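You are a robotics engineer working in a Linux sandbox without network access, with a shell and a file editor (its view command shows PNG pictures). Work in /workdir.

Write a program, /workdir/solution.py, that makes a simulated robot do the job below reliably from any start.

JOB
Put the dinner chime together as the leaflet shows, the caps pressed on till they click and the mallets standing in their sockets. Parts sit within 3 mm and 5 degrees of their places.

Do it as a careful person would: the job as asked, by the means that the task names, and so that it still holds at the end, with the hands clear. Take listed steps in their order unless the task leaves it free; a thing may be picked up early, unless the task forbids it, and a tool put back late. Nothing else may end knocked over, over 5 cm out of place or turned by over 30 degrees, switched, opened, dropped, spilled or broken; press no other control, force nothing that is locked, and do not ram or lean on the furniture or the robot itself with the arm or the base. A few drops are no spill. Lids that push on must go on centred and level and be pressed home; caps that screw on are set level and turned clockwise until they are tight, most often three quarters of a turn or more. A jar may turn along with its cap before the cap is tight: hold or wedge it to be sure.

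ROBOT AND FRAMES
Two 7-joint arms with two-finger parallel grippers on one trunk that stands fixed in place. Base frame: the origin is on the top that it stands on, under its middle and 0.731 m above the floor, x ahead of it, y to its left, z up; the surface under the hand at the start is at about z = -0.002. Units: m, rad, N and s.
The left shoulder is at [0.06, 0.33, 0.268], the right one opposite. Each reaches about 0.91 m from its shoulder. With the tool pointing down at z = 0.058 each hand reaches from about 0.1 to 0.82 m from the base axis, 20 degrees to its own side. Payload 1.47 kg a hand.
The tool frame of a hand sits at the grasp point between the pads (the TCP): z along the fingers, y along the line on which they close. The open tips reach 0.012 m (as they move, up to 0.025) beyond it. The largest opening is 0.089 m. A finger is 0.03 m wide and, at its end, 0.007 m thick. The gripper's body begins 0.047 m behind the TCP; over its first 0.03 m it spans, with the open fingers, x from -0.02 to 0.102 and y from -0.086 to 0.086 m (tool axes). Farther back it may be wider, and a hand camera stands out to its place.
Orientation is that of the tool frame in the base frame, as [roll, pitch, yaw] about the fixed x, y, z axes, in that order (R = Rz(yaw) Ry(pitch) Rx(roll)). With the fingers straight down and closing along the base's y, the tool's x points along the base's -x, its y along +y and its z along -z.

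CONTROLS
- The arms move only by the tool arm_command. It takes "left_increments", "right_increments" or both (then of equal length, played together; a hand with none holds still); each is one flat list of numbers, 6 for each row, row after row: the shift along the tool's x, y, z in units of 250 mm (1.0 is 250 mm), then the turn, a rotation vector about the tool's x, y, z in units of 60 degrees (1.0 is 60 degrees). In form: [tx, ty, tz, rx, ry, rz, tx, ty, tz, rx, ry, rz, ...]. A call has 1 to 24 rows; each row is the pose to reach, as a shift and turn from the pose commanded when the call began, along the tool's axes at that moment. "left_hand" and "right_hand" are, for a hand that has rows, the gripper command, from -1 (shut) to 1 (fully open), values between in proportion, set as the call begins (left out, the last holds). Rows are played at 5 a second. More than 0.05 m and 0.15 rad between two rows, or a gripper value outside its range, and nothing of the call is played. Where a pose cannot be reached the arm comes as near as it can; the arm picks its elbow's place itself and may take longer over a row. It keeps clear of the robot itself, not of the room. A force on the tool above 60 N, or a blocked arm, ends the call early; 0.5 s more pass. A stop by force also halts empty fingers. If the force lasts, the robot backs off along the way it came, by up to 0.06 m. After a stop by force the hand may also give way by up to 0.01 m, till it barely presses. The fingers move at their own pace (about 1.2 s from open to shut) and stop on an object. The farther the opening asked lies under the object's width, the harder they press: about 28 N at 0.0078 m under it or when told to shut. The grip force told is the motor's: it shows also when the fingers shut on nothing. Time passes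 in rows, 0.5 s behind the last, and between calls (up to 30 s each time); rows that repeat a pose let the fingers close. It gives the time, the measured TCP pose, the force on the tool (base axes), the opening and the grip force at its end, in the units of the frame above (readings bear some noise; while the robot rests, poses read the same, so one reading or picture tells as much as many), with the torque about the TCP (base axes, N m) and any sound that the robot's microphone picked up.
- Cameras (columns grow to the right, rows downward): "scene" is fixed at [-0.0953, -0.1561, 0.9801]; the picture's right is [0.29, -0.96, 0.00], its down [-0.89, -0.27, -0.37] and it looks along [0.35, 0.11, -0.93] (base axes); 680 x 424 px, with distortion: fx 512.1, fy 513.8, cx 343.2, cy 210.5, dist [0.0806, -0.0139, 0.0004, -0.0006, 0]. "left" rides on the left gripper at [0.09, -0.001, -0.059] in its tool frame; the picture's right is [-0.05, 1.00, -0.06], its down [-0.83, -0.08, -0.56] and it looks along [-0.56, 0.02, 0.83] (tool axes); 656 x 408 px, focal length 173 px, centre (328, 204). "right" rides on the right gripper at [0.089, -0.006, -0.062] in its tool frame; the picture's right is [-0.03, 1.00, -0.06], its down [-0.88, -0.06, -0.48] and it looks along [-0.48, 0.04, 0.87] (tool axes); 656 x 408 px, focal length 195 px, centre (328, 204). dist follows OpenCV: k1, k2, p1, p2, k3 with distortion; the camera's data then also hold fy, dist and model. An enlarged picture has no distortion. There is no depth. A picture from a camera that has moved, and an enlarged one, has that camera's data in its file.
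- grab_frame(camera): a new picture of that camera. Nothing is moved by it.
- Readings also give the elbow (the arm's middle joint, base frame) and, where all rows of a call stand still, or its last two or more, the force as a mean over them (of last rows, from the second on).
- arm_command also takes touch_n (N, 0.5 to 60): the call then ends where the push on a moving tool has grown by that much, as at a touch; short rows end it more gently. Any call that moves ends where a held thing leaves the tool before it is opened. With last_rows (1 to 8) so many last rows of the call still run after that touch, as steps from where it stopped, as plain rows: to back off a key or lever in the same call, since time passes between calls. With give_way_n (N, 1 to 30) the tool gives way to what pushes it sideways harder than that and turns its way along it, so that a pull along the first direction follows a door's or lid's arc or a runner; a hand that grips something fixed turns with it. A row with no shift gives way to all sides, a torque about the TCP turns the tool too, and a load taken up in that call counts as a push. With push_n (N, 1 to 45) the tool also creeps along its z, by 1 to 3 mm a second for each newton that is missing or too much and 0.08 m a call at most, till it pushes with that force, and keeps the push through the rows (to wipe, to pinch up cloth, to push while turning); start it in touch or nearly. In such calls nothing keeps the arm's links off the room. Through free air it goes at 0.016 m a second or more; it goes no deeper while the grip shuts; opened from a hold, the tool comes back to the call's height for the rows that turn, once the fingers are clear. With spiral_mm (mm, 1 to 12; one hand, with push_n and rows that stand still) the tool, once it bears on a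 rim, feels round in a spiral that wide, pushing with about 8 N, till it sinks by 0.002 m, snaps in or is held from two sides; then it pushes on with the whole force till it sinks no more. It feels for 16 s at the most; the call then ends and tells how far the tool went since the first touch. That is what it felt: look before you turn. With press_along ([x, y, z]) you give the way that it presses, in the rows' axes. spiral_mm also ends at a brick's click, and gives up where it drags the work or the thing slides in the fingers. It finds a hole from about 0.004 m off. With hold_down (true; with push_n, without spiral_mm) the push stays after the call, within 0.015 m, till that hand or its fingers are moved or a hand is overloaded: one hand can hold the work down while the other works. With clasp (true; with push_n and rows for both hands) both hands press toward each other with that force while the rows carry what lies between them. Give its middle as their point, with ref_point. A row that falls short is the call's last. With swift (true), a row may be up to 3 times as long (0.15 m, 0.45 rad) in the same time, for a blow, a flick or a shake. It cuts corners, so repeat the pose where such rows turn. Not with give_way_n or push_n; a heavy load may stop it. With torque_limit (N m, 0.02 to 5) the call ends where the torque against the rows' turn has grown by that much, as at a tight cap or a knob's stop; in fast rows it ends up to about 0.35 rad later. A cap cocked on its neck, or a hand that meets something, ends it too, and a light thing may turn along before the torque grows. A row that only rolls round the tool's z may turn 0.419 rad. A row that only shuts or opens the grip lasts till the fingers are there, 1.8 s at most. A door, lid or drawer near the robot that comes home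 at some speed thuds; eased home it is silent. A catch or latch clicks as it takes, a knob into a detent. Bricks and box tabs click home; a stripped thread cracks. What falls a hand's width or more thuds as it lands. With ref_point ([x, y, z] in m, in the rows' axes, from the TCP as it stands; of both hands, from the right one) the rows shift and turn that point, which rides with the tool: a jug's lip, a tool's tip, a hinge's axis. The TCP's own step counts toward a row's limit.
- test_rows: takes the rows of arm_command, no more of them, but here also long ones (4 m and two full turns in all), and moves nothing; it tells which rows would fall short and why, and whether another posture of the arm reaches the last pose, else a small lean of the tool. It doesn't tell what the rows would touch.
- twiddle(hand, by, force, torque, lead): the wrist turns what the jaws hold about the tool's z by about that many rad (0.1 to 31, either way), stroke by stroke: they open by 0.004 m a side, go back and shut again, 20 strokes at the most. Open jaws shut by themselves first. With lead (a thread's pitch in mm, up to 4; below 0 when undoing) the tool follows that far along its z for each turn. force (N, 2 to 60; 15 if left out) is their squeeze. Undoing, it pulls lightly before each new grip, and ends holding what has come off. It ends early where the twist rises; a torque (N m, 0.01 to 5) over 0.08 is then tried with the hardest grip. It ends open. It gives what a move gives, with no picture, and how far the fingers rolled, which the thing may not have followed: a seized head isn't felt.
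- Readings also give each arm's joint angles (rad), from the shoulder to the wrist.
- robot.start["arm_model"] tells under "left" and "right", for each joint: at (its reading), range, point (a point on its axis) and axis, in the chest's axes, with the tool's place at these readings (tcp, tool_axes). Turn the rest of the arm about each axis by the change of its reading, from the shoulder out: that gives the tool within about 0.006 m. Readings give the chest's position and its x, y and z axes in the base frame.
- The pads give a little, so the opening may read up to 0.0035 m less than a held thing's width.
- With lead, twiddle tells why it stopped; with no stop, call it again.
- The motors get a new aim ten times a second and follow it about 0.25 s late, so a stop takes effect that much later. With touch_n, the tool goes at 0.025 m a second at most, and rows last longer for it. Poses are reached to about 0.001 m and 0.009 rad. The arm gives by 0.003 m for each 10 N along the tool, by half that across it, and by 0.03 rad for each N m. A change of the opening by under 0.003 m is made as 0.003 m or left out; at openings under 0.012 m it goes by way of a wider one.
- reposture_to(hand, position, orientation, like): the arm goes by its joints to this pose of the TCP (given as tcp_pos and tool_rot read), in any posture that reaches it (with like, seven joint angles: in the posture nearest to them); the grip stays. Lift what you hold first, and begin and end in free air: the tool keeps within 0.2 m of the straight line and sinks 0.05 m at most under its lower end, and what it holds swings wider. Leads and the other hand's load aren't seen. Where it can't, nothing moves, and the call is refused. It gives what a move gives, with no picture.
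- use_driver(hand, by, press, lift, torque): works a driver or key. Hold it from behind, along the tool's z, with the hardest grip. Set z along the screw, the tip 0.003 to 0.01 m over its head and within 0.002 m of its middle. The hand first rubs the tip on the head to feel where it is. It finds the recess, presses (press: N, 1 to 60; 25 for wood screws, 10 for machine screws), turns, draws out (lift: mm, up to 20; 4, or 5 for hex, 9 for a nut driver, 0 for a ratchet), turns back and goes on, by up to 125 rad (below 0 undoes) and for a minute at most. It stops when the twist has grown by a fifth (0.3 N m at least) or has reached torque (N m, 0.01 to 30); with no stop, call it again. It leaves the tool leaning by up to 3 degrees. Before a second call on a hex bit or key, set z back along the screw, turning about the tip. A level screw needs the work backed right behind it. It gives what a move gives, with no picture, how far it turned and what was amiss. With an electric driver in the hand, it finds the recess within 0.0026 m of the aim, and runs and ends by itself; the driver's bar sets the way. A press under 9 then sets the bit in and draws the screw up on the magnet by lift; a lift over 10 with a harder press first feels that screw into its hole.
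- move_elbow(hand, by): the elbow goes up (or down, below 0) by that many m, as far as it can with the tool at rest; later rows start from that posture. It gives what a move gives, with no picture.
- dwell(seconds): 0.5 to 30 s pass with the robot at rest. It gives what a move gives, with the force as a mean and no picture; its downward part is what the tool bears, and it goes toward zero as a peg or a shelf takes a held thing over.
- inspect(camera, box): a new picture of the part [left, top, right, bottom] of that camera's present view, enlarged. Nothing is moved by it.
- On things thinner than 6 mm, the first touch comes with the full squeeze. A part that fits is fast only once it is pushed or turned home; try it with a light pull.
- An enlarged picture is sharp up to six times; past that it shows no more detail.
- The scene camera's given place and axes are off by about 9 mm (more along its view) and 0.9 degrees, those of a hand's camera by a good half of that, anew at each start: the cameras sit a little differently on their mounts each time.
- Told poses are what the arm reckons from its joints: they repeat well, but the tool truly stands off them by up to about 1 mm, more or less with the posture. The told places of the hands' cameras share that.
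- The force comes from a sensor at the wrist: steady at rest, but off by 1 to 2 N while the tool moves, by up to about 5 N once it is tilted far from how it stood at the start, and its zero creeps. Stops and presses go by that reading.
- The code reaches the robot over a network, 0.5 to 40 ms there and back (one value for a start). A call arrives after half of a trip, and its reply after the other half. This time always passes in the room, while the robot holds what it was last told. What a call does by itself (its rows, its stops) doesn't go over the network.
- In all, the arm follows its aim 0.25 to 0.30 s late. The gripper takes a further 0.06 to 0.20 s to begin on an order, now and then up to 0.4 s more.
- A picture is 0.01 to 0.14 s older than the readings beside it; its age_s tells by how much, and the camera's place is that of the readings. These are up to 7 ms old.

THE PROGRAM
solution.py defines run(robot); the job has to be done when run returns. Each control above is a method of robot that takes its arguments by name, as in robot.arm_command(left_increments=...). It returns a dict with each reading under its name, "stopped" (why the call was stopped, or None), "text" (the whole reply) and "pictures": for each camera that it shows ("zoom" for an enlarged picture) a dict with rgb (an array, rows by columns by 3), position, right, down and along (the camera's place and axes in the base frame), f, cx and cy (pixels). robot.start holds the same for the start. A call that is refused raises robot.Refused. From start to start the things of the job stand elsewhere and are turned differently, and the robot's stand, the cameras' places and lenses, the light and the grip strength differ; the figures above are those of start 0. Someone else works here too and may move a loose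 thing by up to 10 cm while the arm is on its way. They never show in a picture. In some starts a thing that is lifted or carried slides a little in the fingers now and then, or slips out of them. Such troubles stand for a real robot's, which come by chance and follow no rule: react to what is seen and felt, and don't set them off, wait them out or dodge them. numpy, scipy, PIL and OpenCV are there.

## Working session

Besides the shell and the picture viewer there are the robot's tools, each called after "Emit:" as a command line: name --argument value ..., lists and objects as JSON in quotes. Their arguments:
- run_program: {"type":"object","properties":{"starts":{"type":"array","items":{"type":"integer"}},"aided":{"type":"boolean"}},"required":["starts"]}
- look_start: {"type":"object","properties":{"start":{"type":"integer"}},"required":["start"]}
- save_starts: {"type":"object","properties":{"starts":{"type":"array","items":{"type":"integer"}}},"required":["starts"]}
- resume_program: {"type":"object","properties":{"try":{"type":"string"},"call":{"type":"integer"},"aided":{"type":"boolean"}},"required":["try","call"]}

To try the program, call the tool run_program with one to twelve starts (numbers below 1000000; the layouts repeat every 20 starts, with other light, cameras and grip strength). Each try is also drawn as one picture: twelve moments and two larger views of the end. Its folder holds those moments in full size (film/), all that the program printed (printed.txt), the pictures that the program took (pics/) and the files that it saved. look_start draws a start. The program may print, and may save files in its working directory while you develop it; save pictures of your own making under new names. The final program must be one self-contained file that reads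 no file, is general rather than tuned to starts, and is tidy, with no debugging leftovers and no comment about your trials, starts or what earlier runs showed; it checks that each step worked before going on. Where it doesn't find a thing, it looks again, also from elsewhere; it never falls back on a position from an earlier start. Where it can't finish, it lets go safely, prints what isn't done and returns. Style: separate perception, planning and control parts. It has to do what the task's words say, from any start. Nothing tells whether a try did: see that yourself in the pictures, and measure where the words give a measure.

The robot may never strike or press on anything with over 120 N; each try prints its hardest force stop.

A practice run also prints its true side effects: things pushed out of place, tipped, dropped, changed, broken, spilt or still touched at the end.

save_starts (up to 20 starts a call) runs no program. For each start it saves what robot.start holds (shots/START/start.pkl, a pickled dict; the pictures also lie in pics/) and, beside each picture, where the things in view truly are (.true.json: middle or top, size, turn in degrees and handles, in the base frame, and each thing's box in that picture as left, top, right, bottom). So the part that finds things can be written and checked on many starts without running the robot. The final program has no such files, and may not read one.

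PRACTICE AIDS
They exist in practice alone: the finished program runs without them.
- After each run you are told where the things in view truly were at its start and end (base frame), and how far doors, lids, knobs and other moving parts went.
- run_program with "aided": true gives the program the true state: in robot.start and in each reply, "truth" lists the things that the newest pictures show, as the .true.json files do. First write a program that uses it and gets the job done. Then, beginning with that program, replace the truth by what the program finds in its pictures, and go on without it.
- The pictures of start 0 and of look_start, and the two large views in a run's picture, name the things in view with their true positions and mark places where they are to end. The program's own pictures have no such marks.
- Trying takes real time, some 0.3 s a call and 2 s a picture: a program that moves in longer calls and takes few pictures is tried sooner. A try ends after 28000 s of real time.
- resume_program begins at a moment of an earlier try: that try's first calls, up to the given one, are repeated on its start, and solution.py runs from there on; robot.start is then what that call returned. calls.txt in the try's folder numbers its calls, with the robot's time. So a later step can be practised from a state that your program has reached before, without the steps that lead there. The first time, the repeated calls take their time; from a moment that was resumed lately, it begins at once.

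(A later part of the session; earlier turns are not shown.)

```bash
cd /workdir/dev && cat src/30_planning.py
```

```text
# =============================================================================
# Planning: what is known of the bench, and the room that it leaves
# =============================================================================

NO_POINTS = np.zeros((0, 3))


def hand_skin(width):
    """Points all over the hand, in the tool frame: those of the finger ends, and the others."""
    blocks = hand_blocks(width)
    return (np.concatenate([lattice(*block, 4 * MM) for block in blocks[:4]]),
            np.concatenate([lattice(*block, 10 * MM) for block in blocks[4:]]
                           + [lattice(*block, 16 * MM) for block in WRIST_BLOCKS]))


class Relief:
    """A map of heights, made of points on the things that stand on a floor."""
    CORNER, EXTENT = np.array([-0.3, -0.9]), np.array([1.3, 1.8])

    def __init__(self, points, floor, step):
        self.step = step
        self.heights = np.full(np.ceil(self.EXTENT / step).astype(int), floor, np.float32)
        np.maximum.at(self.heights.ravel(), self.cells(points), points[:, 2])
        self.grown = {}

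    def cells(self, points):
        index = ((points[..., :2] - self.CORNER) / self.step).astype(int)
        return np.ravel_multi_index(np.moveaxis(index, -1, 0), self.heights.shape, mode='clip')

    def depths(self, pose, skin, margins):
        """How deep a skin in this pose dips into the relief, widened by each of the margins."""
        points = pose.outer(skin)
        cells = self.cells(points)
        for margin in set(margins) - set(self.grown):
            size = 2 * round(margin / self.step) + 1
            disc = cv2.getStructuringElement(cv2.MORPH_ELLIPSE, (size, size))
            self.grown[margin] = cv2.dilate(self.heights, disc).ravel()
        return np.array([(self.grown[margin][cells] - points[:, 2]).max() for margin in margins])


class Room:
    """The room for the hand among the things that are known well, those known roughly and the robot's posts."""

    def __init__(self, things, rough, posts, floor):
        self.fine = Relief(things, floor, 1.5 * MM)
        self.coarse = Relief(things, floor, 4 * MM)
        self.rough = Relief(rough, -1, 5 * MM)
        self.posts = Relief(posts, -1, 5 * MM)

    def crowding(self, poses, width):
        """For each tool pose, a cost that grows as the hand comes nearer to things."""
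        fingers, rest = hand_skin(width)
        whole = np.concatenate([fingers[::4], rest])
        # relief, skin, margins in mm, the share of them that is also wanted above, their costs
        rules = [(self.fine, fingers, (0, 1.5, 3, 6), 0.15, (100, 8, 3, 1)),
                 (self.coarse, rest, (4, 8, 16, 28), 0.7, (100, 8, 3, 1)),
                 (self.rough, whole, (0, 10, 20, 35), 1, (20, 8, 4, 2)),
                 (self.posts, whole, (0, 15, 30), 0, (20, 4, 1))]
        costs = np.zeros(len(poses))
        for relief, skin, margins, above, weights in rules:
            margins = np.multiply(margins, MM)
            depths = np.array([relief.depths(pose, skin, margins) for pose in poses]) + above * margins
            costs += np.clip(depths / (1.5 * MM), 0, 1) @ weights
        return costs

    def lift(self, poses, skin):
        """How much higher than through these poses a skin has to pass to be well clear of all."""
        return max(0, *(relief.depths(pose, skin, [margin])[0] + above for pose, (relief, margin, above)
                        in product(poses, ((self.coarse, 0.016, 0.012), (self.rough, 0.025, 0.03)))))


class Bench:
    """All that has been seen on the work top, and what has been put in its seat."""

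    def __init__(self, feet):
        self.box = None
        self.loose = []
        self.filled = []
        self.woodwork = self.clutter = NO_POINTS
        disc = np.concatenate([compass(96) * radius for radius in np.arange(0, 0.056, 4 * MM)])
        self.posts = np.concatenate([disc + (x, y, 0.3) for x, y in feet])

    @property
    def table(self):
        return self.box.at((0, 0, -BOX_HEIGHT))[2]

    @property
    def covered(self):
        return [seat.kind for seat in self.filled if seat in BAR_SEATS]

    def room(self, taking=None):
        """The room for a hand that is to take this loose part, or none."""
        if self.box is None:
            return Room(NO_POINTS, NO_POINTS, self.posts, 0)
        parts = [self.box, *(seat.part(self.box) for seat in self.filled), *self.loose]
        things = np.concatenate([self.woodwork] + [part.skin for part in parts if part is not taking])
        floor = self.table
        if taking and taking.kind not in BAR_LENGTH:
            floor = taking.skin[:, 2].min()
        return Room(things, self.clutter, self.posts, floor)


# =============================================================================
# Planning: the arm's joints and the ways between poses
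# =============================================================================

def pointing(heading, tilt=0.0):
    """Tool axes: fingers down and camera facing `heading`, then tilted so that the camera rises."""
    return turn(UP * heading) @ np.diag([-1.0, 1.0, -1.0]) @ turn(EY * tilt)


class Linkage:
    """An arm's chain of joints, to foresee how it would stand at a tool pose."""

    def __init__(self, model, chest):
        self.at = np.array(model['at'])
        self.points, self.axes = chest.outer(model['point']), unit(np.array(model['axis']) @ chest.R.T)
        self.tool = chest.carrying(Pose(np.array(model['tcp']), np.transpose(model['tool_axes'])))
        self.shoulder = self.points[0]
        self.wrist_sense = -np.sign(self.axes[6] @ self.tool.R[:, 2])

    def forward(self, joints):
        """The tool's places, axes and Jacobians, and the wrist's places, at rows of joint angles."""
        R, shift = np.tile(np.eye(3), (len(joints), 1, 1)), np.zeros((len(joints), 3))
        hinges = []
        for point, axis, angles in zip(self.points, self.axes, (joints - self.at).T):
            hinges.append((R @ point + shift, R @ axis))
            R = R @ turn(angles[:, None] * axis)
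            shift = hinges[-1][0] - R @ point
        tcp = R @ self.tool.p + shift
        columns = [np.hstack([np.cross(axis, tcp - point), axis]) for point, axis in hinges]
        return tcp, R @ self.tool.R, np.stack(columns, axis=-1), hinges[5][0]

    def postures(self, poses):
        """The joint angles, elbow up and a little out, at these tool poses, and by how much they miss them."""
        places, axes = np.array([pose.p for pose in poses]), np.array([pose.R for pose in poses])
        azimuth = bearing(places - 0.25 * axes[:, :, 2] - self.shoulder)
        joints = np.tile([0.85, -0.4, -0.7, 2.1, -0.25, 1.3, 0], (len(poses), 1))
        joints[:, 0] += azimuth * self.axes[0, 2]
        joints[:, 6] = (bearing(axes[:, :, 0]) - azimuth) * self.wrist_sense
        for _ in range(25):
            tcp, R, slopes, _ = self.forward(joints)
            slopes[:, :, 2] = 0
            miss = np.hstack([places - tcp, turn_of(axes @ R.transpose(0, 2, 1))])
            back = slopes.transpose(0, 2, 1)
            step = (back @ np.linalg.solve(slopes @ back + 1e-4 * np.eye(6), miss[..., None]))[..., 0]
            joints += step / np.maximum(1, abs(step).max(1, keepdims=True) / 0.3)
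        joints[:, 6] = wrapped(joints[:, 6])
        return joints, np.linalg.norm(miss, axis=1)

    def strain(self, poses, present):
        """For each tool pose, a cost that grows with the way there, toward the joints' limits,
        and as the wrist leaves the space over the bench or nears the trunk or the other arm."""
        joints, miss = self.postures(poses)
        low, high = (-2.6, -1.3, -1, 0.6, -1.4, 0.5, -2.45), (2.6, 1.3, 1, 2.9, 1.4, 2.4, 2.3)
        excess = abs(joints - np.clip(joints, low, high))
        wrist = self.forward(joints)[3][:, :2]
        trespass = np.maximum(0, [abs(wrist[:, 1]) - 0.48, wrist[:, 0] - 0.55, 0.16 - distance(wrist, 0),
                                  0.24 - distance(wrist, self.shoulder[:2] * (1, -1))])
        return (0.3 * abs(joints - present).sum(1) + 30 * (excess ** 2).sum(1)
                + ((trespass / 0.012) ** 2).sum(0) + 300 * (miss > 0.003))


def between(a, b, shift_step, turn_step):
    """Poses on the straight way from a to b, with b but without a."""
    spin = turn_of(b.R @ a.R.T)
    n = int(max(distance(a.p, b.p) / shift_step, np.linalg.norm(spin) / turn_step)) + 1
    return [Pose(a.p + (b.p - a.p) * k / n, turn(spin * k / n) @ a.R) for k in range(1, n + 1)]


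def arc(linkage, start, joints, goal):
    """Poses from start to goal, round the shoulder, on which the wrist turns within its range."""
    def polar(pose):
        offset, lean = pose.p - linkage.shoulder, swing(-UP, pose.R[:, 2])
        return np.r_[bearing(offset), np.hypot(*offset[:2]), offset[2],
                     bearing(-lean.T @ pose.R[:, 0]), turn_of(lean)]

    a, b = polar(start), polar(goal)
    wanted = (linkage.postures([goal])[0][0, 6] - joints[6]) * linkage.wrist_sense + b[0] - a[0]
    b[3] = a[3] + wanted + wrapped(b[3] - a[3] - wanted)
    change = abs(b - a)
    way = np.linalg.norm(change[:3] * (max(a[1], b[1]), 1, 1))
    n = int(max(way / 0.035, (change[3] + np.linalg.norm(change[4:])) / 0.13)) + 2
    return [Pose(linkage.shoulder + turn(UP * azimuth) @ (radius, 0, z), turn(lean) @ pointing(heading))
            for azimuth, radius, z, heading, *lean in np.linspace(a, b, n)]


def route(linkage, start, joints, goal, room, skin):
    """The way up, across and down from start to goal on which a skin clears all things.

    The poses at its corners come three times, as the arm would cut them otherwise.
    """
    top = max(start.p[2], goal.p[2])
    level = [pose.shifted(UP * (top - pose.p[2])) for pose in (start, goal)]
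    across = arc(linkage, level[0], joints, level[1])
    lift = room.lift(across, skin)
    across = [pose.shifted(UP * lift) for pose in across]
    return across[:1] * 2 + across + across[-1:] * 2 + [goal]


# =============================================================================
# Planning: where to look from, how to grip and how to put down
# =============================================================================

def vantage(camera, point, reach, heading, tilt, ahead=14, aside=0):
    """The tool pose from which the camera sees a point, `reach` away, so many degrees `ahead`
    and `aside` of the fingers' direction. Heading and tilt are in degrees too."""
    R = pointing(heading * DEG, tilt * DEG)
    ray = turn(-ahead * DEG * EY) @ turn(aside * DEG * EX) @ UP
    return Pose(point - R @ (ray * reach + camera.mount.p), R)


@dataclass(frozen=True, eq=False)
class Grip:
    """A tool pose that pinches a point, the fingers' opening on the way in, and a cost for being second best."""
    tool: Pose
    point: np.ndarray
    opening: float
    cost: float


def pinch(part, point, R, aside, sink, play, cost):
    """The grip that has a point `aside` of the pads' middle and their lower corners `sink` under it."""
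    corner = PAD_HALF * abs(R[2, 0]) + aside * R[2, 0]
    depth = (sink - corner) / -R[2, 2]
    tool = Pose(point - R @ (aside, 0, finger_reach(part.girth) - depth), R)
    return Grip(tool, point, part.girth + 2 * play, cost + max(0, 6 - play / MM))


def bar_grips(bar):
    """Across the bar, best near its middle."""
    end = BAR_LENGTH[bar.kind] / 2
    places = np.outer((1, -1), (14, 30, end - 22, end - 2)).ravel()
    for flip, tilt, along, share, play in product((0, np.pi), (0, -12, 15), (0, *places), (1.2, 0.75, 0.5), (6, 4, 2.5)):
        yield pinch(bar, bar.at((along, 0, 0)), bar.R @ pointing(flip, tilt * DEG), 0,
                    (share * BAR_THICK + abs(tilt) / 10) * MM * bar.tall, play * MM,
                    abs(tilt) / 2 + abs(along) / 4 + 20 * (1.2 - share) ** 2)


def cap_grips(cap):
    """Round a standing cap from above, with its rim left free."""
    holds = ((0, 0), (0, -8), (0, 8), (0, -12), (0, 12), (-15, 5), (-15, -11), (-28, 8), (15, -5), (15, 11))
    for heading, (tilt, aside), sink, play in product(np.arange(0, 360, 15), holds, (4, -0.5), (7, 3)):
        yield pinch(cap, cap.p, pointing(heading * DEG, tilt * DEG), aside * MM,
                    (sink + abs(tilt) / 22) * MM * cap.tall, play * MM,
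                    abs(tilt) / 8 + aside ** 2 / 20 + 2 * (4 - sink))


def tipping_grips(cap):
    """A cap that has to be tipped over, at the pads' edge that will come to be lowest.

    Taken by its end faces, a lying cap can at least be brought to a clear spot.
    """
    lying = abs(cap.R[2, 2]) < 0.7
    skews = (0, -12, 12, -90, 90) if lying else range(0, 360, 15)
    for skew, tilt, aside, spare, play in product(skews, (-8, 0), (-8, -12), (1.5, 5), (7, 3)):
        yield pinch(cap, cap.p, pointing(bearing(-cap.R[:, 2]) + skew * DEG, tilt * DEG), aside * MM,
                    cap.p[2] - cap.skin[:, 2].min() - spare * MM, play * MM,
                    lying * abs(skew) / 4 + spare - aside - 9.5)


def mallet_grips(mallet):
    """By the shaft below the head, leaning over the head, so that a quarter turn stands it up."""
    to_head = mallet.R[:, 2]
    slope = swing(unit(to_head * (1, 1, 0)), to_head)
    leans = {40: 0, 50: 1, 32: 2, -28: 10, -15: 15}
    for tilt, roll, gap, sink in product(leans, (0, -10, 10, -20, 20), (36, 44, 52, 60, 70), (9, 7, 5.5)):
        R = turn(to_head * roll * DEG) @ slope @ pointing(bearing(to_head * np.sign(tilt)), tilt * DEG)
        yield pinch(mallet, mallet.mark - to_head * gap * MM, R, -8 * MM * np.sign(tilt), sink * MM,
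                    (6 - abs(roll) / 10) * MM, leans[tilt] + abs(roll) / 10 + abs(gap - 52) / 10 + 1.5 * (9 - sink))


def stands(cap):
    return cap.R[2, 2] > 0.9


def grips(part):
    if part.kind == 'cap':
        return list(cap_grips(part) if stands(part) else tipping_grips(part))
    if part.kind == 'mallet':
        return list(mallet_grips(part))
    return list(bar_grips(part if part.R[2, 2] > 0 else part.overturned()))


def grip_costs(options, part, goals, room, linkage, joints, failed):
    """What each grip costs, with putting the part down in the best of the poses `goals`.

    Grips cost more the more they are like one that has failed.
    """
    poses = [grip.tool for grip in options]
    costs = np.array([grip.cost for grip in options]) + linkage.strain(poses, joints)
    for opening in {grip.opening for grip in options}:
        some = [k for k, grip in enumerate(options) if grip.opening == opening]
        costs[some] += room.crowding([poses[k] for k in some], opening)
    costs += 20 * likeness(poses, failed)
    if goals:
        onward = np.full(len(options), 200.0)
        for k in np.argsort(costs)[:40]:
            ends = [tool_for(poses[k].seeing(part), goal) for goal in goals]
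            onward[k] = min(200, *(room.crowding(ends, release_opening(part)) + linkage.strain(ends, joints)))
        costs += onward
    return costs


@dataclass(frozen=True, eq=False)
class Nudge:
    """A stroke of the shut fingers, which either press on a part and drag it, or push it from behind."""
    tool: Pose
    shift: np.ndarray
    pressing: bool


def freeing_shifts(part, box, room):
    """Level shifts that a part has room for, the best first, each with a cost for how hard it then is to grip."""
    options = sorted(grips(part), key=lambda grip: grip.cost)
    tools = [grip.tool for grip in options[:len(options) // 2:len(options) // 80 + 1]]
    middle, skin = part.skin.mean(0), part.inner(part.skin[::7])

    def on_box(point, inset):
        return (abs(box.inner(point) / box.stretch)[:2] < np.subtract(BOX_HALF, inset)).all()

    def caught(shift):
        return max(0, *(relief.depths(part.shifted(shift), skin, [0])[0]
                        for relief in (room.fine, room.rough, room.posts)))

    lengthwise = {'cap': box.R[:, 0], 'mallet': part.R[:, 2]}.get(part.kind, part.R[:, 0])
    shifts = []
    for way in compass(12) @ turn(UP * bearing(lengthwise)).T:
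        hindrance = 0
        for length in (8, 16, 25, 35, 50, 65, 80, 100):
            shift = way * length * MM
            hindrance = max(hindrance, caught(shift) - caught(0) - 1.5 * MM)
            if hindrance > 6 * MM:
                break
            falls = on_box(middle, 0) and not on_box(middle + shift, 4 if part.kind == 'cap' else 20)
            crowding = room.crowding([tool.shifted(shift) for tool in tools], part.girth + 0.012)
            shifts.append((shift, np.sort(crowding)[:4].mean() + length / 5 + 40 * falls + 15 * hindrance / MM))
    return sorted(shifts, key=lambda option: option[1])


def nudges(part, box, room):
    """Strokes that bring a part to where the fingers have room to grip it, and their costs."""
    skin, middle, tips = part.skin, part.skin.mean(0), UP * finger_reach(0)
    options, costs = [], []
    for (shift, cost), heading in product(freeing_shifts(part, box, room)[:12], np.arange(0, 360, 30) * DEG):
        way = unit(shift)
        R = pointing(bearing(way) + heading)
        along, across = (skin - middle) @ way, (skin - middle) @ np.cross(UP, way)
        behind = along[abs(across) < 7 * MM].min() - abs(way @ R) @ (PAD_HALF, 7 * MM, 0) - 3 * MM
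        starts = [(middle + way * behind - 1.5 * MM * UP, False)] * int(abs(np.sin(2 * heading)) < 0.1)
        for place in (middle, middle + 8 * MM * way) * (part.kind != 'cap'):
            top = skin[distance(skin[:, :2], place[:2]) < 0.012, 2].max()
            starts.append((np.append(place[:2], top), True))
        for place, pressing in starts:
            nudge = Nudge(Pose(place + tips, R), shift + 3 * MM * way * (not pressing), pressing)
            path = [nudge.tool.shifted(share * nudge.shift) for share in np.linspace(0, 1, 5)]
            options.append(nudge)
            costs.append(cost + room.crowding(path, 0).max() + 5 * (not pressing))
    return options, np.array(costs)


def likeness(poses, others):
    """For each tool pose, how many of the others it is much like."""
    corners = lattice((-0.015, -0.02, -0.03), (0.015, 0.02, 0.025), 1)
    apart = [[distance(pose.outer(corners), other.outer(corners)).mean() for other in others] for pose in poses]
    return np.exp(np.reshape(apart, (len(poses), len(others))) / -0.012).sum(1)


def tipped_poses(load, cap, room):
    """Tool poses that set a held cap down tipped over, on clear spots near where it lay, with their costs."""
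    floor = room.coarse.heights.min()
    spots = level_grid(cap.p[:2] - 0.15, cap.p[:2] + 0.15, floor + 0.012, 0.02).reshape(-1, 3)
    costs = 15 * distance(spots, cap.p)
    for relief in (room.coarse, room.rough, room.posts):
        costs += [(relief.depths(Pose(spot, np.eye(3)), [-0.01 * UP], (0.02, 0.028, 0.036)) > 0) @ (100, 5, 2)
                  for spot in spots]
    choices = list(product(np.argsort(costs)[:16], (pointing(h * DEG, 60 * DEG) for h in range(0, 360, 20))))
    return [Pose(spots[k] - R @ load.p, R) for k, R in choices], costs[[k for k, _ in choices]]


def release_opening(part):
    """An opening that frees a part, and lets a mallet's head pass."""
    return part.girth + {'cap': 0.012, 'mallet': 0.030}.get(part.kind, 0.008)


def retreat(tool, part):
    """The poses by which the hand leaves a part that it has put down."""
    return [tool.shifted(-tool.R[:, 2] * way) for way in (0.012, 0.07 if part.kind == 'mallet' else 0.03)]


def tool_for(load, goal):
    """The tool pose that brings a load, given in the tool frame, to the pose `goal`."""
    return goal.carrying(load.seeing(Pose(np.zeros(3), np.eye(3))))


def seatings(seat, box):
    """The poses that a part may have in its seat."""
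    return [seat.part(box, spin * DEG) for spin in range(0, 360, 180 if seat in BAR_SEATS else 15)]


def nearest_seating(seat, box, part):
    """The pose in its seat to which a part comes by the least turn."""
    level = swing(part.R[:, 2], box.R[:, 2]) @ part.R
    spin = bearing(seat.part(box).R.T @ level[:, 0])
    return seat.part(box, np.round(spin / np.pi) * np.pi if seat in BAR_SEATS else spin)


def settled_in_grip(part, point, tool):
    """A part in the tool frame, after the pads have centred it at this point and squared it."""
    load, point = tool.seeing(part), tool.inner(point)
    if part.kind in BAR_LENGTH:
        square = swing(load.R[:, 1], EY * np.sign(load.R[1, 1]))
    else:
        square = swing(load.R[:, 2], unit(load.R[:, 2] * (1, 0, 1)))
    return Pose(point * (1, 0, 1), square).carrying(load.shifted(-point))
```

```bash
cd /workdir/dev && sed -n 1,300p src/40_control.py
```

```text
# =============================================================================
# Control: one arm
# =============================================================================

class Setback(Exception):
    """A step has not worked out; another go at it may."""


class Arm:
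    """Moves one arm, keeps its readings and takes its camera's pictures."""

    def __init__(self, robot, side):
        self.robot, self.side = robot, side
        self.outward = 1 if side == 'left' else -1
        self.clicked = False
        self.load = self.pinch = None
        self.take(robot.start)
        self.aim = self.tool
        self.camera = Camera(robot.start['pictures'][side], self.tool)
        chest = Pose(np.array(robot.start['chest position']), np.transpose(robot.start['chest axes']))
        self.linkage = Linkage(robot.start['arm_model'][side], chest)
        self.rest = Pose(self.linkage.shoulder + (0.26, 0.07 * self.outward, 0.04),
                         pointing(70 * DEG * self.outward))

    def take(self, reply):
        def reading(name):
            return np.array(reply[f'{self.side}_{name}'], float)

        self.tool = Pose(reading('tcp_pos'), Rotation.from_euler('xyz', reading('tool_rot')).as_matrix())
        self.width, self.joints = float(reading('width')), reading('joint angles')
        self.force, self.elbow = reading('contact_force'), reading('elbow')
        self.clicked |= any(sound in str(reply.get('heard')) for sound in ('snap', 'click'))

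    def rows(self, poses):
        """These poses as the rows of a call."""
        rows = [np.zeros(6)]
        for pose in map(self.aim.seeing, poses):
            spin = turn_of(pose.R)
            spin = min((spin, spin - 2 * np.pi * unit(spin)), key=lambda s: distance(s, rows[-1][3:] * 60 * DEG))
            rows.append(np.r_[pose.p / 0.25, spin / (60 * DEG)])
        return {f'{self.side}_increments': np.ravel(rows[1:]).tolist()}

    def reaches(self, poses):
        some = [poses[k] for k in np.unique(np.linspace(0, len(poses) - 1, 24).round().astype(int))]
        try:
            return 'every row is in reach' in self.robot.test_rows(**self.rows(some))['text']
        except self.robot.Refused:
            return False

    def play(self, poses, **options):
        """Plays the rows that lead through these poses and comes to rest; False if it is stopped."""
        steps = [step for a, b in zip([self.aim] + poses, poses) for step in between(a, b, 0.04, 0.14)]
        steps += steps[-1:] * 2
        for k in range(0, len(steps), 20):
            reply = self.robot.arm_command(**self.rows(steps[k:k + 20]), **options)
            self.take(reply)
            if reply['stopped']:
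                self.aim = self.tool
                return False
            self.aim = steps[k:k + 20][-1]
        return True

    def move(self, *poses):
        """Goes through free air, and keeps what it takes to be commanded in step with the readings."""
        for _ in range(3):
            arrived = self.play(list(poses))
            self.check_load()
            if not arrived:
                raise Setback(f'the {self.side} arm was stopped on its way')
            shift, spin = self.tool.p - self.aim.p, turn_of(self.tool.R @ self.aim.R.T)
            if np.linalg.norm(shift) < 2 * MM and np.linalg.norm(spin) < 0.015:
                self.aim = Pose(self.aim.p + 0.3 * shift, turn(0.3 * spin) @ self.aim.R)
                return
            self.aim, poses = self.tool, poses[-1:]
        raise Setback(f'the {self.side} arm did not get to its pose')

    def feel(self, shift, force):
        """Goes straight on by `shift`, or till it meets this force; True if it met it."""
        start, way = self.aim, unit(shift)
        met = not self.play([start.shifted(shift)], touch_n=force)
        if met:
            self.aim = start.shifted(way * ((self.tool.p - start.p) @ way))
        return met

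    def open_to(self, opening):
        if abs(opening - self.width) > 1 * MM:
            self.play([self.aim], **{f'{self.side}_hand': float(2 * opening / MAX_OPENING - 1)})

    def check_load(self):
        if self.load and abs(self.width - self.load.girth + 1 * MM) > 3 * MM:
            kind, self.load = self.load.kind, None
            raise Setback(f'the fingers do not hold the {kind} part')

    def look(self, points=None, margin=0.0):
        """A new view; one enlarged to these points and a margin round them, if any are given."""
        if points is None:
            picture = self.robot.grab_frame(camera=self.side)['pictures'][self.side]
        else:
            points = np.concatenate([np.reshape(points, (-1, 3)) + margin * way for way in (*compass(4), UP, -UP)])
            box = self.camera.window(self.tool, points)
            picture = self.robot.inspect(camera=self.side, box=box)['pictures']['zoom']
        return View(picture, self.camera, self.tool, self.width)

    def skin(self):
        """Points all over the hand and its load, in the tool frame."""
        return np.concatenate([*hand_skin(self.width), self.load.skin[::7] if self.load else NO_POINTS])

    def route_to(self, goal, room):
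        return route(self.linkage, self.aim, self.joints, goal, room, self.skin())

    def choose(self, ways, costs, room):
        """The index of the cheapest of some short ways that is in reach, with the route to its start."""
        for index in np.argsort(costs)[:30]:
            if costs[index] < 250:
                way_there = self.route_to(ways[index][0], room)
                if self.reaches(way_there + ways[index][1:]):
                    return index, way_there
        raise Setback(f'the {self.side} arm finds no pose in reach')

    def raise_elbow(self):
        """Brings the elbow back up if it has sagged toward what may stand beside the bench."""
        if self.elbow[2] < self.linkage.shoulder[2] + 0.18 and abs(self.joints[2]) > 0.5:
            self.take(self.robot.move_elbow(hand=self.side, by=0.2))

    def retire(self, room):
        way = self.route_to(self.rest, room)
        if self.reaches(way):
            self.move(*way)
        else:
            self.move(way[0])
            self.unwind()
        self.raise_elbow()

    def unwind(self):
        """Takes up the resting pose with the elbow up and the wrist within its range."""
        position = [float(x) for x in self.rest.p]
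        orientation = Rotation.from_matrix(self.rest.R).as_euler('xyz').tolist()
        like = self.linkage.postures([self.rest])[0][0].tolist()
        self.take(self.robot.reposture_to(hand=self.side, position=position, orientation=orientation, like=like))
        self.aim = self.tool


# =============================================================================
# Control: looking about
# =============================================================================

# Views of the box for calibration: the arguments of vantage, with headings to the arm's own side.
CALIBRATION_VIEWS = ((0.28, 15, 10, 14, -30), (0.28, 15, 10, 14, 30), (0.25, 50, -20, 12, 0), (0.21, 85, 30, 28, 0),
                     (0.26, 110, -5, 38, 0), (0.20, 140, 8, 16, 0), (0.28, 175, 5, 14, -30), (0.28, 175, 5, 14, 30))
# Stations for surveying an arm's side: the place looked at (x, y to that side) and the heading.
MIDDLE_STATIONS = ((0.22, 0.0, 10), (0.30, -0.10, 70), (0.38, 0.0, 170))
SIDE_STATIONS = ((0.30, 0.17, 140), (0.36, 0.38, 95), (0.24, 0.29, 55))
# The middles of the patches in which a missing part is sought.
SEARCH_PLACES = np.array([(x, y, 0) for x in (0.34, 0.18) for y in (0.36, 0.12, -0.12, -0.36)])


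class Scout:
    """Takes the cameras where they are needed, and keeps the bench up to date."""

    def __init__(self, arms, bench):
        self.arms, self.bench = arms, bench
        self.wide_views = []
        self.lost_at = None

    def call(self, arm):
        """Makes room for this arm, or for none, by sending the others to rest."""
        for other in self.arms:
            if other is not arm and distance(other.aim.p, other.rest.p) > 0.01:
                other.retire(self.bench.room())
        return arm

    def arm_at(self, point):
        return self.call(min(self.arms, key=lambda arm: distance(arm.linkage.shoulder, point)))

    def tour(self, arm, poses):
        """Takes the arm to each of these poses that is in its reach, and yields there."""
        self.call(arm)
        room = self.bench.room()
        for pose in poses:
            way = arm.route_to(pose, room)
            if arm.reaches(way):
                arm.move(*way)
                yield pose

    def stations(self, arm, stations):
        return self.tour(arm, [vantage(arm.camera, np.array([x, y * arm.outward, 0]), 0.33,
                                       heading * arm.outward, 16, 20) for x, y, heading in stations])

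    def views_of(self, arm, points, margin, reach):
        """Three enlarged views of these points from above, a hand's breadth apart."""
        room, middle = self.bench.room(), (points.min(0) + points.max(0)) / 2
        ways, costs = [], []
        for heading, tilt, more in product(range(0, 360, 20), (14, 0, -20), (0, 0.06)):
            pose = vantage(arm.camera, middle, reach + more, heading, tilt, 12)
            corners = np.array([(0, 0.3, 0), (-0.35, 0, 0), (0, -0.3, 0)]) @ turn(UP * heading * DEG).T
            ways.append([pose.shifted(corner * (reach + more)) for corner in corners])
            costs.append((14 - tilt) / 8 + 40 * more)
        for poses in zip(*ways):
            costs = costs + room.crowding(poses, arm.width) + arm.linkage.strain(poses, arm.joints) / 2
        index, way_there = arm.choose(ways, costs, room)
        arm.move(*way_there)
        arm.raise_elbow()
        views = [arm.look(points, margin)]
        for pose in ways[index][1:]:
            arm.move(pose)
            views.append(arm.look(points, margin))
        return views

    def get_bearings(self):
        """Calibrates the cameras on the box, and finds the parts and what stands round them."""
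        self.wide_views = []
        for arm in self.arms:
            arm.camera.balance(arm.look())
        self.seek_box()
        self.calibrate()
        for arm in reversed(self.arms):
            self.survey(arm)
        for view in self.wide_views:
            view.refresh()
        self.bench.clutter = clutter(self.wide_views, self.bench.table, self.bench.box)

    def seek_box(self):
        """Finds the box roughly, wherever it stands."""
        for arm in sorted(self.arms, key=lambda arm: not arm.load):
            for _ in self.stations(arm, MIDDLE_STATIONS):
                box = find_box(arm.look(), self.bench.box, self.bench.covered)
                if box:
                    self.bench.box = box
                    return
        raise Setback('the box is not to be seen')

    def calibrate(self):
        """Fits the errors of both cameras, and the box's size and height, to views from all round."""
        box, views = self.bench.box, []
        for arm in self.arms:
            poses = [vantage(arm.camera, box.p, reach, heading * arm.outward, *angles)
                     for reach, heading, *angles in CALIBRATION_VIEWS]
            for pose in self.tour(arm, poses):
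                views.append(arm.look(box.skin[::50], 0.012))
                if pose in poses[:2]:
                    self.wide_views.append(arm.look())
        box = calibrated([arm.camera for arm in self.arms], views)
        if box is None:
            raise Setback('the views of the box do not agree')
        self.bench.box = box

    def survey(self, arm):
        """Looks over an arm's side of the bench."""
        (near, _), (far, side) = WORK_AREA
        views = []
        for _ in self.stations(arm, SIDE_STATIONS):
            below = (arm.tool.outer(arm.camera.mount.p) * (1, 1, 0) + (0.3, 0.28 * arm.outward, 0)) / 2
            views.append(arm.look(below + 0.25 * compass(8)))
            self.wide_views.append(arm.look())
        if len(views) < 2:
            raise Setback(f'the {arm.side} arm cannot look over its side')
        area = np.column_stack([(near, far), sorted((-0.12 * arm.outward, side * arm.outward))])
        self.take_in(views, area, self.bench.table + 0.02)

    def take_in(self, views, area, z, wanted=None):
        """Notes the loose parts and the woodwork that the views show in an area, about at the height z."""
        def in_sight(points):
            inside = ((points[:, :2] > area[0]) & (points[:, :2] < area[1])).all(1)
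            return inside & (sum(view.shows(points) for view in views) >= 2)

        bench, found = self.bench, []
        seated = [seat.part(bench.box) for seat in bench.filled]
        for kind in ('mallet', 'cap', *BAR_LENGTH):
            if any(seat.kind == kind and seat not in bench.filled for seat in SEATS):
                parts = find_parts(kind, views, bench.box, z, area)
                if kind == wanted and kind in BAR_LENGTH and not parts:
                    parts = find_parts(kind, views, bench.box, z, area, by_holes=True)
                if kind == 'mallet' and parts and not wanted:
                    bench.box = replace(bench.box, tall=parts[0].tall)
                found += [part for part in parts if all(distance(part.mark, s.mark) > 0.01 or s.kind != kind
                                                        for s in seated)]
        bench.loose = found + [part for part in bench.loose if not in_sight(part.mark + 0.02 * compass(4)).all()
                               and all(distance(part.mark, other.mark) > 0.012 for other in found)]
        bench.woodwork = np.concatenate([bench.woodwork[~in_sight(bench.woodwork)],
                                         tray_woodwork(views, area, bench.box, bench.loose + seated)])

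    def look_at(self, points, margin, reach, wanted):
        """Takes in all that lies round these points."""
        arm = self.arm_at(points.mean(0))
        area = np.array([points.min(0) - margin, points.max(0) + margin])[:, :2]
        self.take_in(self.views_of(arm, points, margin, reach), area, points[:, 2].mean(), wanted)

    def examine(self, rough):
        """Measures a part from close by; None if it is no longer about where it was seen."""
        known = [part for part in self.bench.loose if part is not rough]
        try:
            self.look_at(rough.skin[::20], 0.03, 0.2, rough.kind)
        finally:
            self.bench.loose = [part for part in self.bench.loose if part is not rough]
        for part in self.bench.loose:
            if part.kind == rough.kind and part not in known and distance(part.mark, rough.mark) < 0.015:
                return part
        return None

    def locate(self, kind):
```

```bash
cd /workdir/dev && sed -n 300,600p src/40_control.py; cat src/90_debug.py
```

```text
    def locate(self, kind):
        """A loose part of this kind, freshly measured. It is sought ever farther till it is found."""
        places = []
        for round_ in range(len(SEARCH_PLACES) + 2):
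            if round_:
                place = places[round_ - 1] * (1, 1, 0) + UP * (self.bench.table + 0.025)
                self.look_at(place + 0.19 * compass(8), 0, 0.31, kind)
            for _ in range(3 if round_ else 1):
                known = [part for part in self.bench.loose if part.kind == kind]
                if known and (round_ or self.lost_at is None):
                    rough = max(known, key=lambda part: part.match)
                    self.lost_at = rough.mark
                    if part := self.examine(rough):
                        self.lost_at = None
                        return part
            if not round_:
                near = self.bench.box.p if self.lost_at is None else self.lost_at
                places = [near, *sorted(SEARCH_PLACES, key=lambda place: distance(place, near))]
        raise Setback('it is not to be found')

    def track_box(self, views, hidden_by=()):
        """Updates the box's place from these views; False if they don't show it about where it was."""
        bench = self.bench
        upright = [seat.part(bench.box) for seat in bench.filled if seat not in BAR_SEATS]
        views = [view.without((*hidden_by, *upright)) for view in views]
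        box = fit(bench.box, views, (2 * MM, 2 * MM, 0, 0, 0, 1 * DEG, 0, 0), covered=bench.covered)
        if box.match > 0.55:
            bench.box = box
        return box.match > 0.55

    def view_box(self, arm):
        """Views of the box from above, which also tell anew where it stands."""
        bench = self.bench
        for _ in range(3):
            parts = [bench.box, *(seat.part(bench.box) for seat in bench.filled)]
            views = self.views_of(self.call(arm), np.concatenate([part.skin[::50] for part in parts]), 0.015, 0.26)
            if self.track_box(views):
                return views
            self.seek_box()
        raise Setback('the box is not to be seen clearly')

    def audit(self, arm):
        """Looks whether the parts are in their seats, and strikes off those that are not."""
        bench = self.bench
        views = self.view_box(arm)
        parts = {seat: seat.part(bench.box) for seat in bench.filled}
        for seat, part in parts.items():
            others = [parts[other] for other in parts if other is not seat and other not in BAR_SEATS]
            if not sits(part, [view.without(others) for view in views]):
                bench.filled.remove(seat)


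# =============================================================================
# Control: the job
# =============================================================================

class Assembly:
    """Takes the parts to their seats in the leaflet's order."""

    def __init__(self, robot):
        self.troubles = (Setback, robot.Refused)
        self.arms = [Arm(robot, side) for side in ('left', 'right')]
        self.bench = Bench([(0, 0)] + [arm.linkage.shoulder[:2] for arm in self.arms])
        self.scout = Scout(self.arms, self.bench)
        self.clicked = []
        self.failed_grips = []
        self.taken_at = None

    def undone(self):
        missing = [f'{seat.name} is not in its place' for seat in SEATS if seat not in self.bench.filled]
        return missing + [f'{seat.name} has not clicked' for seat in CAP_SEATS
                          if seat in self.bench.filled and seat not in self.clicked]

    def work(self):
        for arm in sorted(self.arms, key=lambda arm: -arm.aim.p[1] * arm.outward):
            arm.unwind()
        self.persist('getting the bearings', 3, self.scout.get_bearings)
        left, right = self.arms
        for seats, arm in ((BAR_SEATS, left), (CAP_SEATS, right), (MALLET_SEATS, right)):
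            for _ in range(3):
                for seat in seats:
                    if seat not in self.bench.filled:
                        self.persist(f'fitting {seat.name}', 6, self.fit_part, seat)
                    if seat in CAP_SEATS and seat not in self.clicked:
                        self.persist(f'pressing {seat.name}', 3, self.press, arm, seat)
                self.persist('checking the chime', 3, self.scout.audit, arm)
                if all(seat in self.bench.filled for seat in seats):
                    break

    def persist(self, what, goes, step, *arguments):
        """Has so many goes at a step, and frees the hands after each that fails."""
        for _ in range(goes):
            try:
                return step(*arguments)
            except self.troubles as trouble:
                print(f'While {what}: {trouble}.')
                self.free_hands()
        raise Setback(f'{what} has failed {goes} times')

    def free_hands(self):
        """Puts what a hand still holds back where it was taken."""
        for arm in self.arms:
            try:
                if arm.load:
                    arm.move(*arm.route_to(self.taken_at.shifted(UP * 0.03), self.bench.room()))
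                    self.set_down(arm, 0.035)
            except self.troubles:
                if arm.load:
                    self.set_down(arm, arm.aim.p[2])

    def fit_part(self, seat):
        part = self.scout.locate(seat.kind)
        for _ in range(4):
            if part.kind != 'cap' or stands(part):
                break
            self.tip_over(part)
            part = self.scout.locate(seat.kind)
        else:
            raise Setback('the cap will not stand')
        arm = self.scout.arm_at(part.mark)
        self.pick(arm, part, seatings(seat, self.bench.box)[::2 if seat in MALLET_SEATS else 1])
        self.insert(arm, seat)

    def pick(self, arm, part, goals):
        """Takes a part with a grip that also serves to put it down in one of the poses `goals`."""
        room = self.bench.room(taking=part)
        options = grips(part)
        costs = grip_costs(options, part, goals, room, arm.linkage, arm.joints, self.failed_grips)
        ways = [[grip.tool.shifted(UP * 0.04), grip.tool] for grip in options]
        index, way_there = arm.choose(ways, costs, room)
        grip = options[index]
        arm.open_to(grip.opening)
        self.failed_grips.append(grip)
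        self.come_down(arm, way_there)
        seen = fit(part, [arm.look(part.skin[::20], 0.015)], (2 * MM, 2 * MM, 0, 0, 0, 2 * DEG, 0, 0))
        if seen.match < 0.55 or distance(seen.mark, part.mark) > 2.5 * MM:
            self.failed_grips.pop()
            raise Setback('it is no longer where it was seen')
        start = arm.aim
        arm.feel(grip.tool.p - start.p, 4)
        if arm.tool.p[2] - grip.tool.p[2] > 2 * MM:
            arm.move(start)
            raise Setback('the hand met something on its way down')
        arm.open_to(0)
        arm.load, arm.pinch = settled_in_grip(part, grip.point, arm.tool), arm.tool.inner(grip.point) * (1, 0, 1)
        self.taken_at = arm.aim
        try:
            arm.check_load()
        except Setback:
            arm.open_to(grip.opening)
            arm.move(start)
            raise
        arm.play([arm.aim.shifted(UP * 4 * MM), arm.aim.shifted(UP * 0.012), arm.aim.shifted(UP * 0.025)])
        arm.check_load()
        self.bench.loose.remove(part)
        self.failed_grips.pop()

    def come_down(self, arm, way):
        """Follows a route, and feels its way down the end of it, where unseen things might stand."""
        goal = way[-1]
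        safe = min(way[-2].p[2], self.bench.table + 0.13)
        if safe < goal.p[2] + 5 * MM:
            arm.move(*way)
            return
        above = goal.shifted(UP * (safe - goal.p[2]))
        arm.move(*way[:-1], above)
        if arm.feel(goal.p - arm.aim.p, 5):
            arm.move(above)
            raise Setback('the hand met something on its way down')

    def carry_over(self, arm, seat):
        """Carries the load to a little above its seat."""
        box, room = self.bench.box, self.bench.room()
        poses = [tool_for(arm.load, goal) for goal in seatings(seat, box)]
        costs = room.crowding(poses, release_opening(arm.load)) + arm.linkage.strain(poses, arm.joints)
        height = seat.entry * MM * box.tall + 0.014
        _, way = arm.choose([[pose.shifted(UP * height), pose] for pose in poses], costs, room)
        self.come_down(arm, way)

    def line_up(self, arm, seat):
        """Looks at the load and the box till the one hangs over its seat on the other.

        Gives the tool pose in which the load would be home.
        """
        for _ in range(5):
            held, box = arm.tool.carrying(arm.load), self.bench.box
            entry = seat.entry * MM * box.tall
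            close = arm.look(np.vstack([held.skin[::20], box.at(seat.place) + UP * entry]), 0.012)
            held = held_part(held, close, Pose(arm.tool.outer(arm.pinch), arm.tool.R))
            if held.match < 0.35:
                raise Setback('the part is not to be made out in the fingers')
            arm.load = arm.tool.seeing(held)
            if not self.scout.track_box([arm.look(box.skin[::50], 0.01), close], [held]):
                self.scout.view_box(arm)
                self.carry_over(arm, seat)
                continue
            home = tool_for(arm.load, nearest_seating(seat, self.bench.box, held))
            above = home.shifted(UP * (entry + 0.014))
            if distance(above.outer(arm.load.skin[::20]), held.skin[::20]).max() < 3 * MM:
                return home
            arm.move(above)
        raise Setback('the part does not line up with its seat')

    def insert(self, arm, seat):
        """Lowers the load into its seat. Where it lands on the pin or rim instead, it tries just beside."""
        self.carry_over(arm, seat)
        arm.clicked = False
        for along, across in ((0, 0), (0, 0), (1.5, 0), (-1.5, 0), (0, 1.5), (0, -1.5), (3, 0), (-3, 0)):
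            home = self.line_up(arm, seat)
            above, entry = arm.aim, seat.entry * MM * self.bench.box.tall
            sideways = unit(home.R[:, 1] * (1, 1, 0))
            home = home.shifted((across * sideways + along * np.cross(UP, sideways)) * MM)
            arm.move(home.shifted(UP * (entry + 4 * MM)))
            for force in (5, 8):
                arm.feel(UP * (home.p[2] - 3 * MM - arm.aim.p[2]), force)
                arm.check_load()
                if abs(arm.tool.p[2] - home.p[2]) < min(0.4 * entry, 5 * MM):
                    self.bench.filled.append(seat)
                    self.clicked = [other for other in self.clicked if other is not seat] + [seat] * arm.clicked
                    self.let_go(arm, release_opening(arm.load))
                    return
            arm.move(above)
        raise Setback('the part does not go down')

    def let_go(self, arm, opening):
        part, arm.load = arm.load, None
        arm.open_to(opening)
        back = -arm.aim.R[:, 2]
        arm.move(arm.aim.shifted(back * 0.012), arm.aim.shifted(back * (0.07 if part.kind == 'mallet' else 0.03)))

    def set_down(self, arm, drop):
        """Lowers the load till it touches, and leaves it there as a loose part."""
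        arm.feel(-UP * drop, 4)
        self.bench.loose.append(arm.tool.carrying(replace(arm.load, match=2.0)))
        self.let_go(arm, arm.load.girth + 0.008)

    def tip_over(self, cap):
        """Takes a cap that lies or stands on its head, and sets it down tipped onto its next face."""
        arm = self.scout.arm_at(cap.p)
        self.pick(arm, cap, [])
        room = self.bench.room()
        poses, costs = tipped_poses(arm.load, cap, room)
        costs = costs + room.crowding(poses, release_opening(cap)) + arm.linkage.strain(poses, arm.joints)
        _, way = arm.choose([[pose.shifted(UP * 0.025), pose] for pose in poses], costs, room)
        self.come_down(arm, way)
        self.set_down(arm, 0.04)

    def press(self, arm, seat):
        """Presses a cap with the shut fingers, harder and harder till it clicks."""
        self.scout.call(arm)
        room, cap = self.bench.room(), seat.part(self.bench.box)
        top = cap.at((0, 0, CAP[-1][0])) + UP * (finger_reach(0) + 2 * MM)
        poses = [Pose(top, pointing(heading * DEG)) for heading in range(0, 360, 15)]
        costs = room.crowding(poses, 0) + arm.linkage.strain(poses, arm.joints)
        _, way = arm.choose([[pose.shifted(UP * 0.014), pose] for pose in poses], costs, room)
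        arm.move(*way)
        arm.open_to(0)
        above, unloaded, arm.clicked = arm.aim, arm.force, False
        if arm.feel(-UP * 0.02, 4):
            touching = arm.aim
            for _ in range(16):
                push = arm.force - unloaded
                if arm.clicked or push[2] > 50:
                    break
                if not arm.play([arm.aim.shifted(push * (0.2, 0.2, 0) * MM - UP * 2 * MM)]):
                    break
            arm.play(between(arm.aim, touching, 5 * MM, 1))
        arm.move(above)
        if not arm.clicked:
            self.scout.audit(arm)
            raise Setback('it did not click')
        self.clicked.append(seat)


def run(robot):
    job = Assembly(robot)
    try:
        job.work()
    except job.troubles as trouble:
        print(f'Stopping: {trouble}.')
    try:
        job.free_hands()
        job.scout.call(None)
    except job.troubles as trouble:
        print(f'While clearing the hands away: {trouble}.')
    undone = job.undone()
    print('Not done: ' + '; '.join(undone) + '.' if undone else 'The chime is put together.')


# ---- development layer (never part of the final file) ----
import pickle, time, traceback, builtins
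np.set_printoptions(suppress=True, linewidth=200, precision=1)
_LOG = open('log.txt', 'w'); _VIEWS = []; _STATE = dict(truth=None, clock=0, calls=0)
def _log(*a):
    builtins.print(f"{_STATE['clock']:6.1f} c{_STATE['calls']} v{len(_VIEWS)-1}", *a, file=_LOG, flush=True)
def print(*a):
    builtins.print(*a); _log('PRINT', *a)
class _Robot:
    def __init__(s, r): s.r = r; s.start = r.start; s.Refused = r.Refused
    def __getattr__(s, n):
        def call(**k):
            _STATE['calls'] += 1
            try: r = getattr(s.r, n)(**k)
            except s.r.Refused as e:
                _log('REFUSED', n, e); raise
            _STATE['clock'] = r.get('clock', _STATE['clock'])
            if r.get('truth') and n in ('inspect', 'grab_frame'): _STATE['truth'] = r['truth']
            if n == 'test_rows' and 'every row' not in r['text']: _log('  short:', r['text'][:160].replace('\n', ' '))
            odd = {x: r[x] for x in r if x == 'heard' or 'reach' in x and n != 'test_rows'}
            if r['stopped'] and 'as much as was asked' not in r['stopped'] or odd: _log('  reply', r['stopped'], odd)
            return r
        return call
def _err(p):
    if p is None: return 'None'
    s = f'{p.kind} m{p.match:.2f} at{p.p*1000}'
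    name = {'box': 'chime box', 'cap': 'bar cap', 'mallet': 'chime mallet'}.get(p.kind, p.kind + ' spot tone bar')
    T = [t for t in _STATE['truth'] or [] if t['name'] == name]
    tilt = np.degrees(np.arccos(np.clip(p.R[2, 2], -1, 1)))
    if not T: return s + f' tilt{tilt:.1f}'
    c = p.at((0, 0, {'box': -9.5, 'cap': 0, 'mallet': 80}.get(p.kind, -4)))
    t = min(T, key=lambda t: distance(c, t['centre']))
    s += f" err{(c - t['centre'])*1000} tilt{tilt:.1f}/{t.get('tilt')}"
    if p.kind not in ('cap', 'mallet'): s += f" dyaw{(np.degrees(bearing(p.R[:, 0])) - t['yaw'] + 45) % 90 - 45:.1f}"
    if p.kind == 'mallet': s += f" tall{p.tall:.3f}/{t['size'][2]/.16:.3f}"
    return s
def _wrap(owner, name, after):
    g = owner if isinstance(owner, dict) else None
    f = g[name] if g else getattr(owner, name)
    def w(*a, **k):
        r = f(*a, **k); after(r, *a, **k); return r
    g.__setitem__(name, w) if g else setattr(owner, name, w)
def _pose(p):
    lean = swing(-UP, p.R[:, 2])
    return f'{p.p*1000} h{np.degrees(bearing(-lean.T @ p.R[:, 0])):.0f} tilt{np.degrees(np.arcsin(p.R[2, 0])):.0f} roll{np.degrees(np.arcsin(p.R[2, 1])):.0f}'
def _keep(v, arm, *a, **k):
    _VIEWS.append(dict(side=arm.side, rgb=cv2.imencode('.png', v.rgb)[1], told=(v.told.p, v.told.R), f=v.f, centre=v.centre, tool=(v.tool.p, v.tool.R),
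                       width=v.width, truth=_STATE['truth'], load=arm.load and vars(arm.load), pinch=getattr(arm, 'pinch', None), joints=arm.joints, call=_STATE['calls'], loose=[vars(p) for p in _JOB[0].bench.loose],
                       box=_JOB[0].bench.box and vars(_JOB[0].bench.box), filled=[s.name for s in _JOB[0].bench.filled]))
_JOB = []
_wrap(Assembly, '__init__', lambda r, s, *a: _JOB.append(s))
_wrap(Arm, 'look', _keep)
_wrap(Arm, 'choose', lambda r, s, ways, costs, room: _log(' choose', s.side, f'cost{costs[r[0]]:.1f} rank{int((costs < costs[r[0]]).sum())}', _pose(ways[r[0]][-1]), f'top{r[1][0].p[2]*1000:.0f} q{s.joints}'))
_wrap(Arm, 'feel', lambda r, s, shift, force: _log('  feel', r, f'of{shift[2]*1000:.1f} z{s.tool.p[2]*1000:.1f} w{s.width*1000:.1f} F{s.force}'))
_wrap(Scout, 'calibrate', lambda r, s: _log('cal', _err(s.bench.box), f'wide{s.bench.box.wide:.4f}', [a.camera.error * 1000 for a in s.arms]))
_wrap(Scout, 'seek_box', lambda r, s: _log('seek', _err(s.bench.box)))
_wrap(Scout, 'survey', lambda r, s, arm, *a: [_log('survey', arm.side, _err(p)) for p in s.bench.loose if p.p[1] * arm.outward > -0.12])
_wrap(Scout, 'examine', lambda r, *a: _log('examine', _err(r)))
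_wrap(Scout, 'track_box', lambda r, s, *a: _log(' track', r, _err(s.bench.box)))
_wrap(globals(), 'held_part', lambda r, p, v, *a: _log(' held', _err(r), 'moved', (r.p - p.p) @ v.tool.R * 1000, turn_of(r.R @ p.R.T) @ v.tool.R / DEG, f'w{v.width*1000:.1f}/{p.girth*1000:.1f}'))
_wrap(globals(), 'fit', lambda r, *a, **k: _STATE.__setitem__('fit', r))
_wrap(globals(), 'sits', lambda r, p, *a: _log(' sits', r, _err(_STATE['fit']), 'off', (_STATE['fit'].p - p.p) * 1000))
_wrap(Assembly, 'pick', lambda r, *a: _log(' picked; hover fit', _err(_STATE['fit'])))
_wrap(Assembly, 'insert', lambda r, s, arm, seat: _log('SEATED', seat.name))
_wrap(Arm, 'play', lambda r, s, *a, **k: np.linalg.norm(s.force) > 9 and _log('   force', s.force, s.tool.p * 1000))
_run = run
def run(robot):
    t0 = time.process_time()
    try: _run(_Robot(robot))
    except Exception: print(traceback.format_exc()[-900:])
    job = _JOB[0]
    print(f"clock {_STATE['clock']:.0f} calls {_STATE['calls']} views {len(_VIEWS)} cpu {time.process_time()-t0:.0f}")
    pickle.dump(dict(views=_VIEWS, cams={a.side: dict(mount=(a.camera.told_mount.p, a.camera.told_mount.R), f=a.camera.f, error=a.camera.error, white=a.camera.white) for a in job.arms},
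                     clutter=job.bench.clutter.astype(np.float32), wood=job.bench.woodwork.astype(np.float32)), open('dump.pkl', 'wb'))
```

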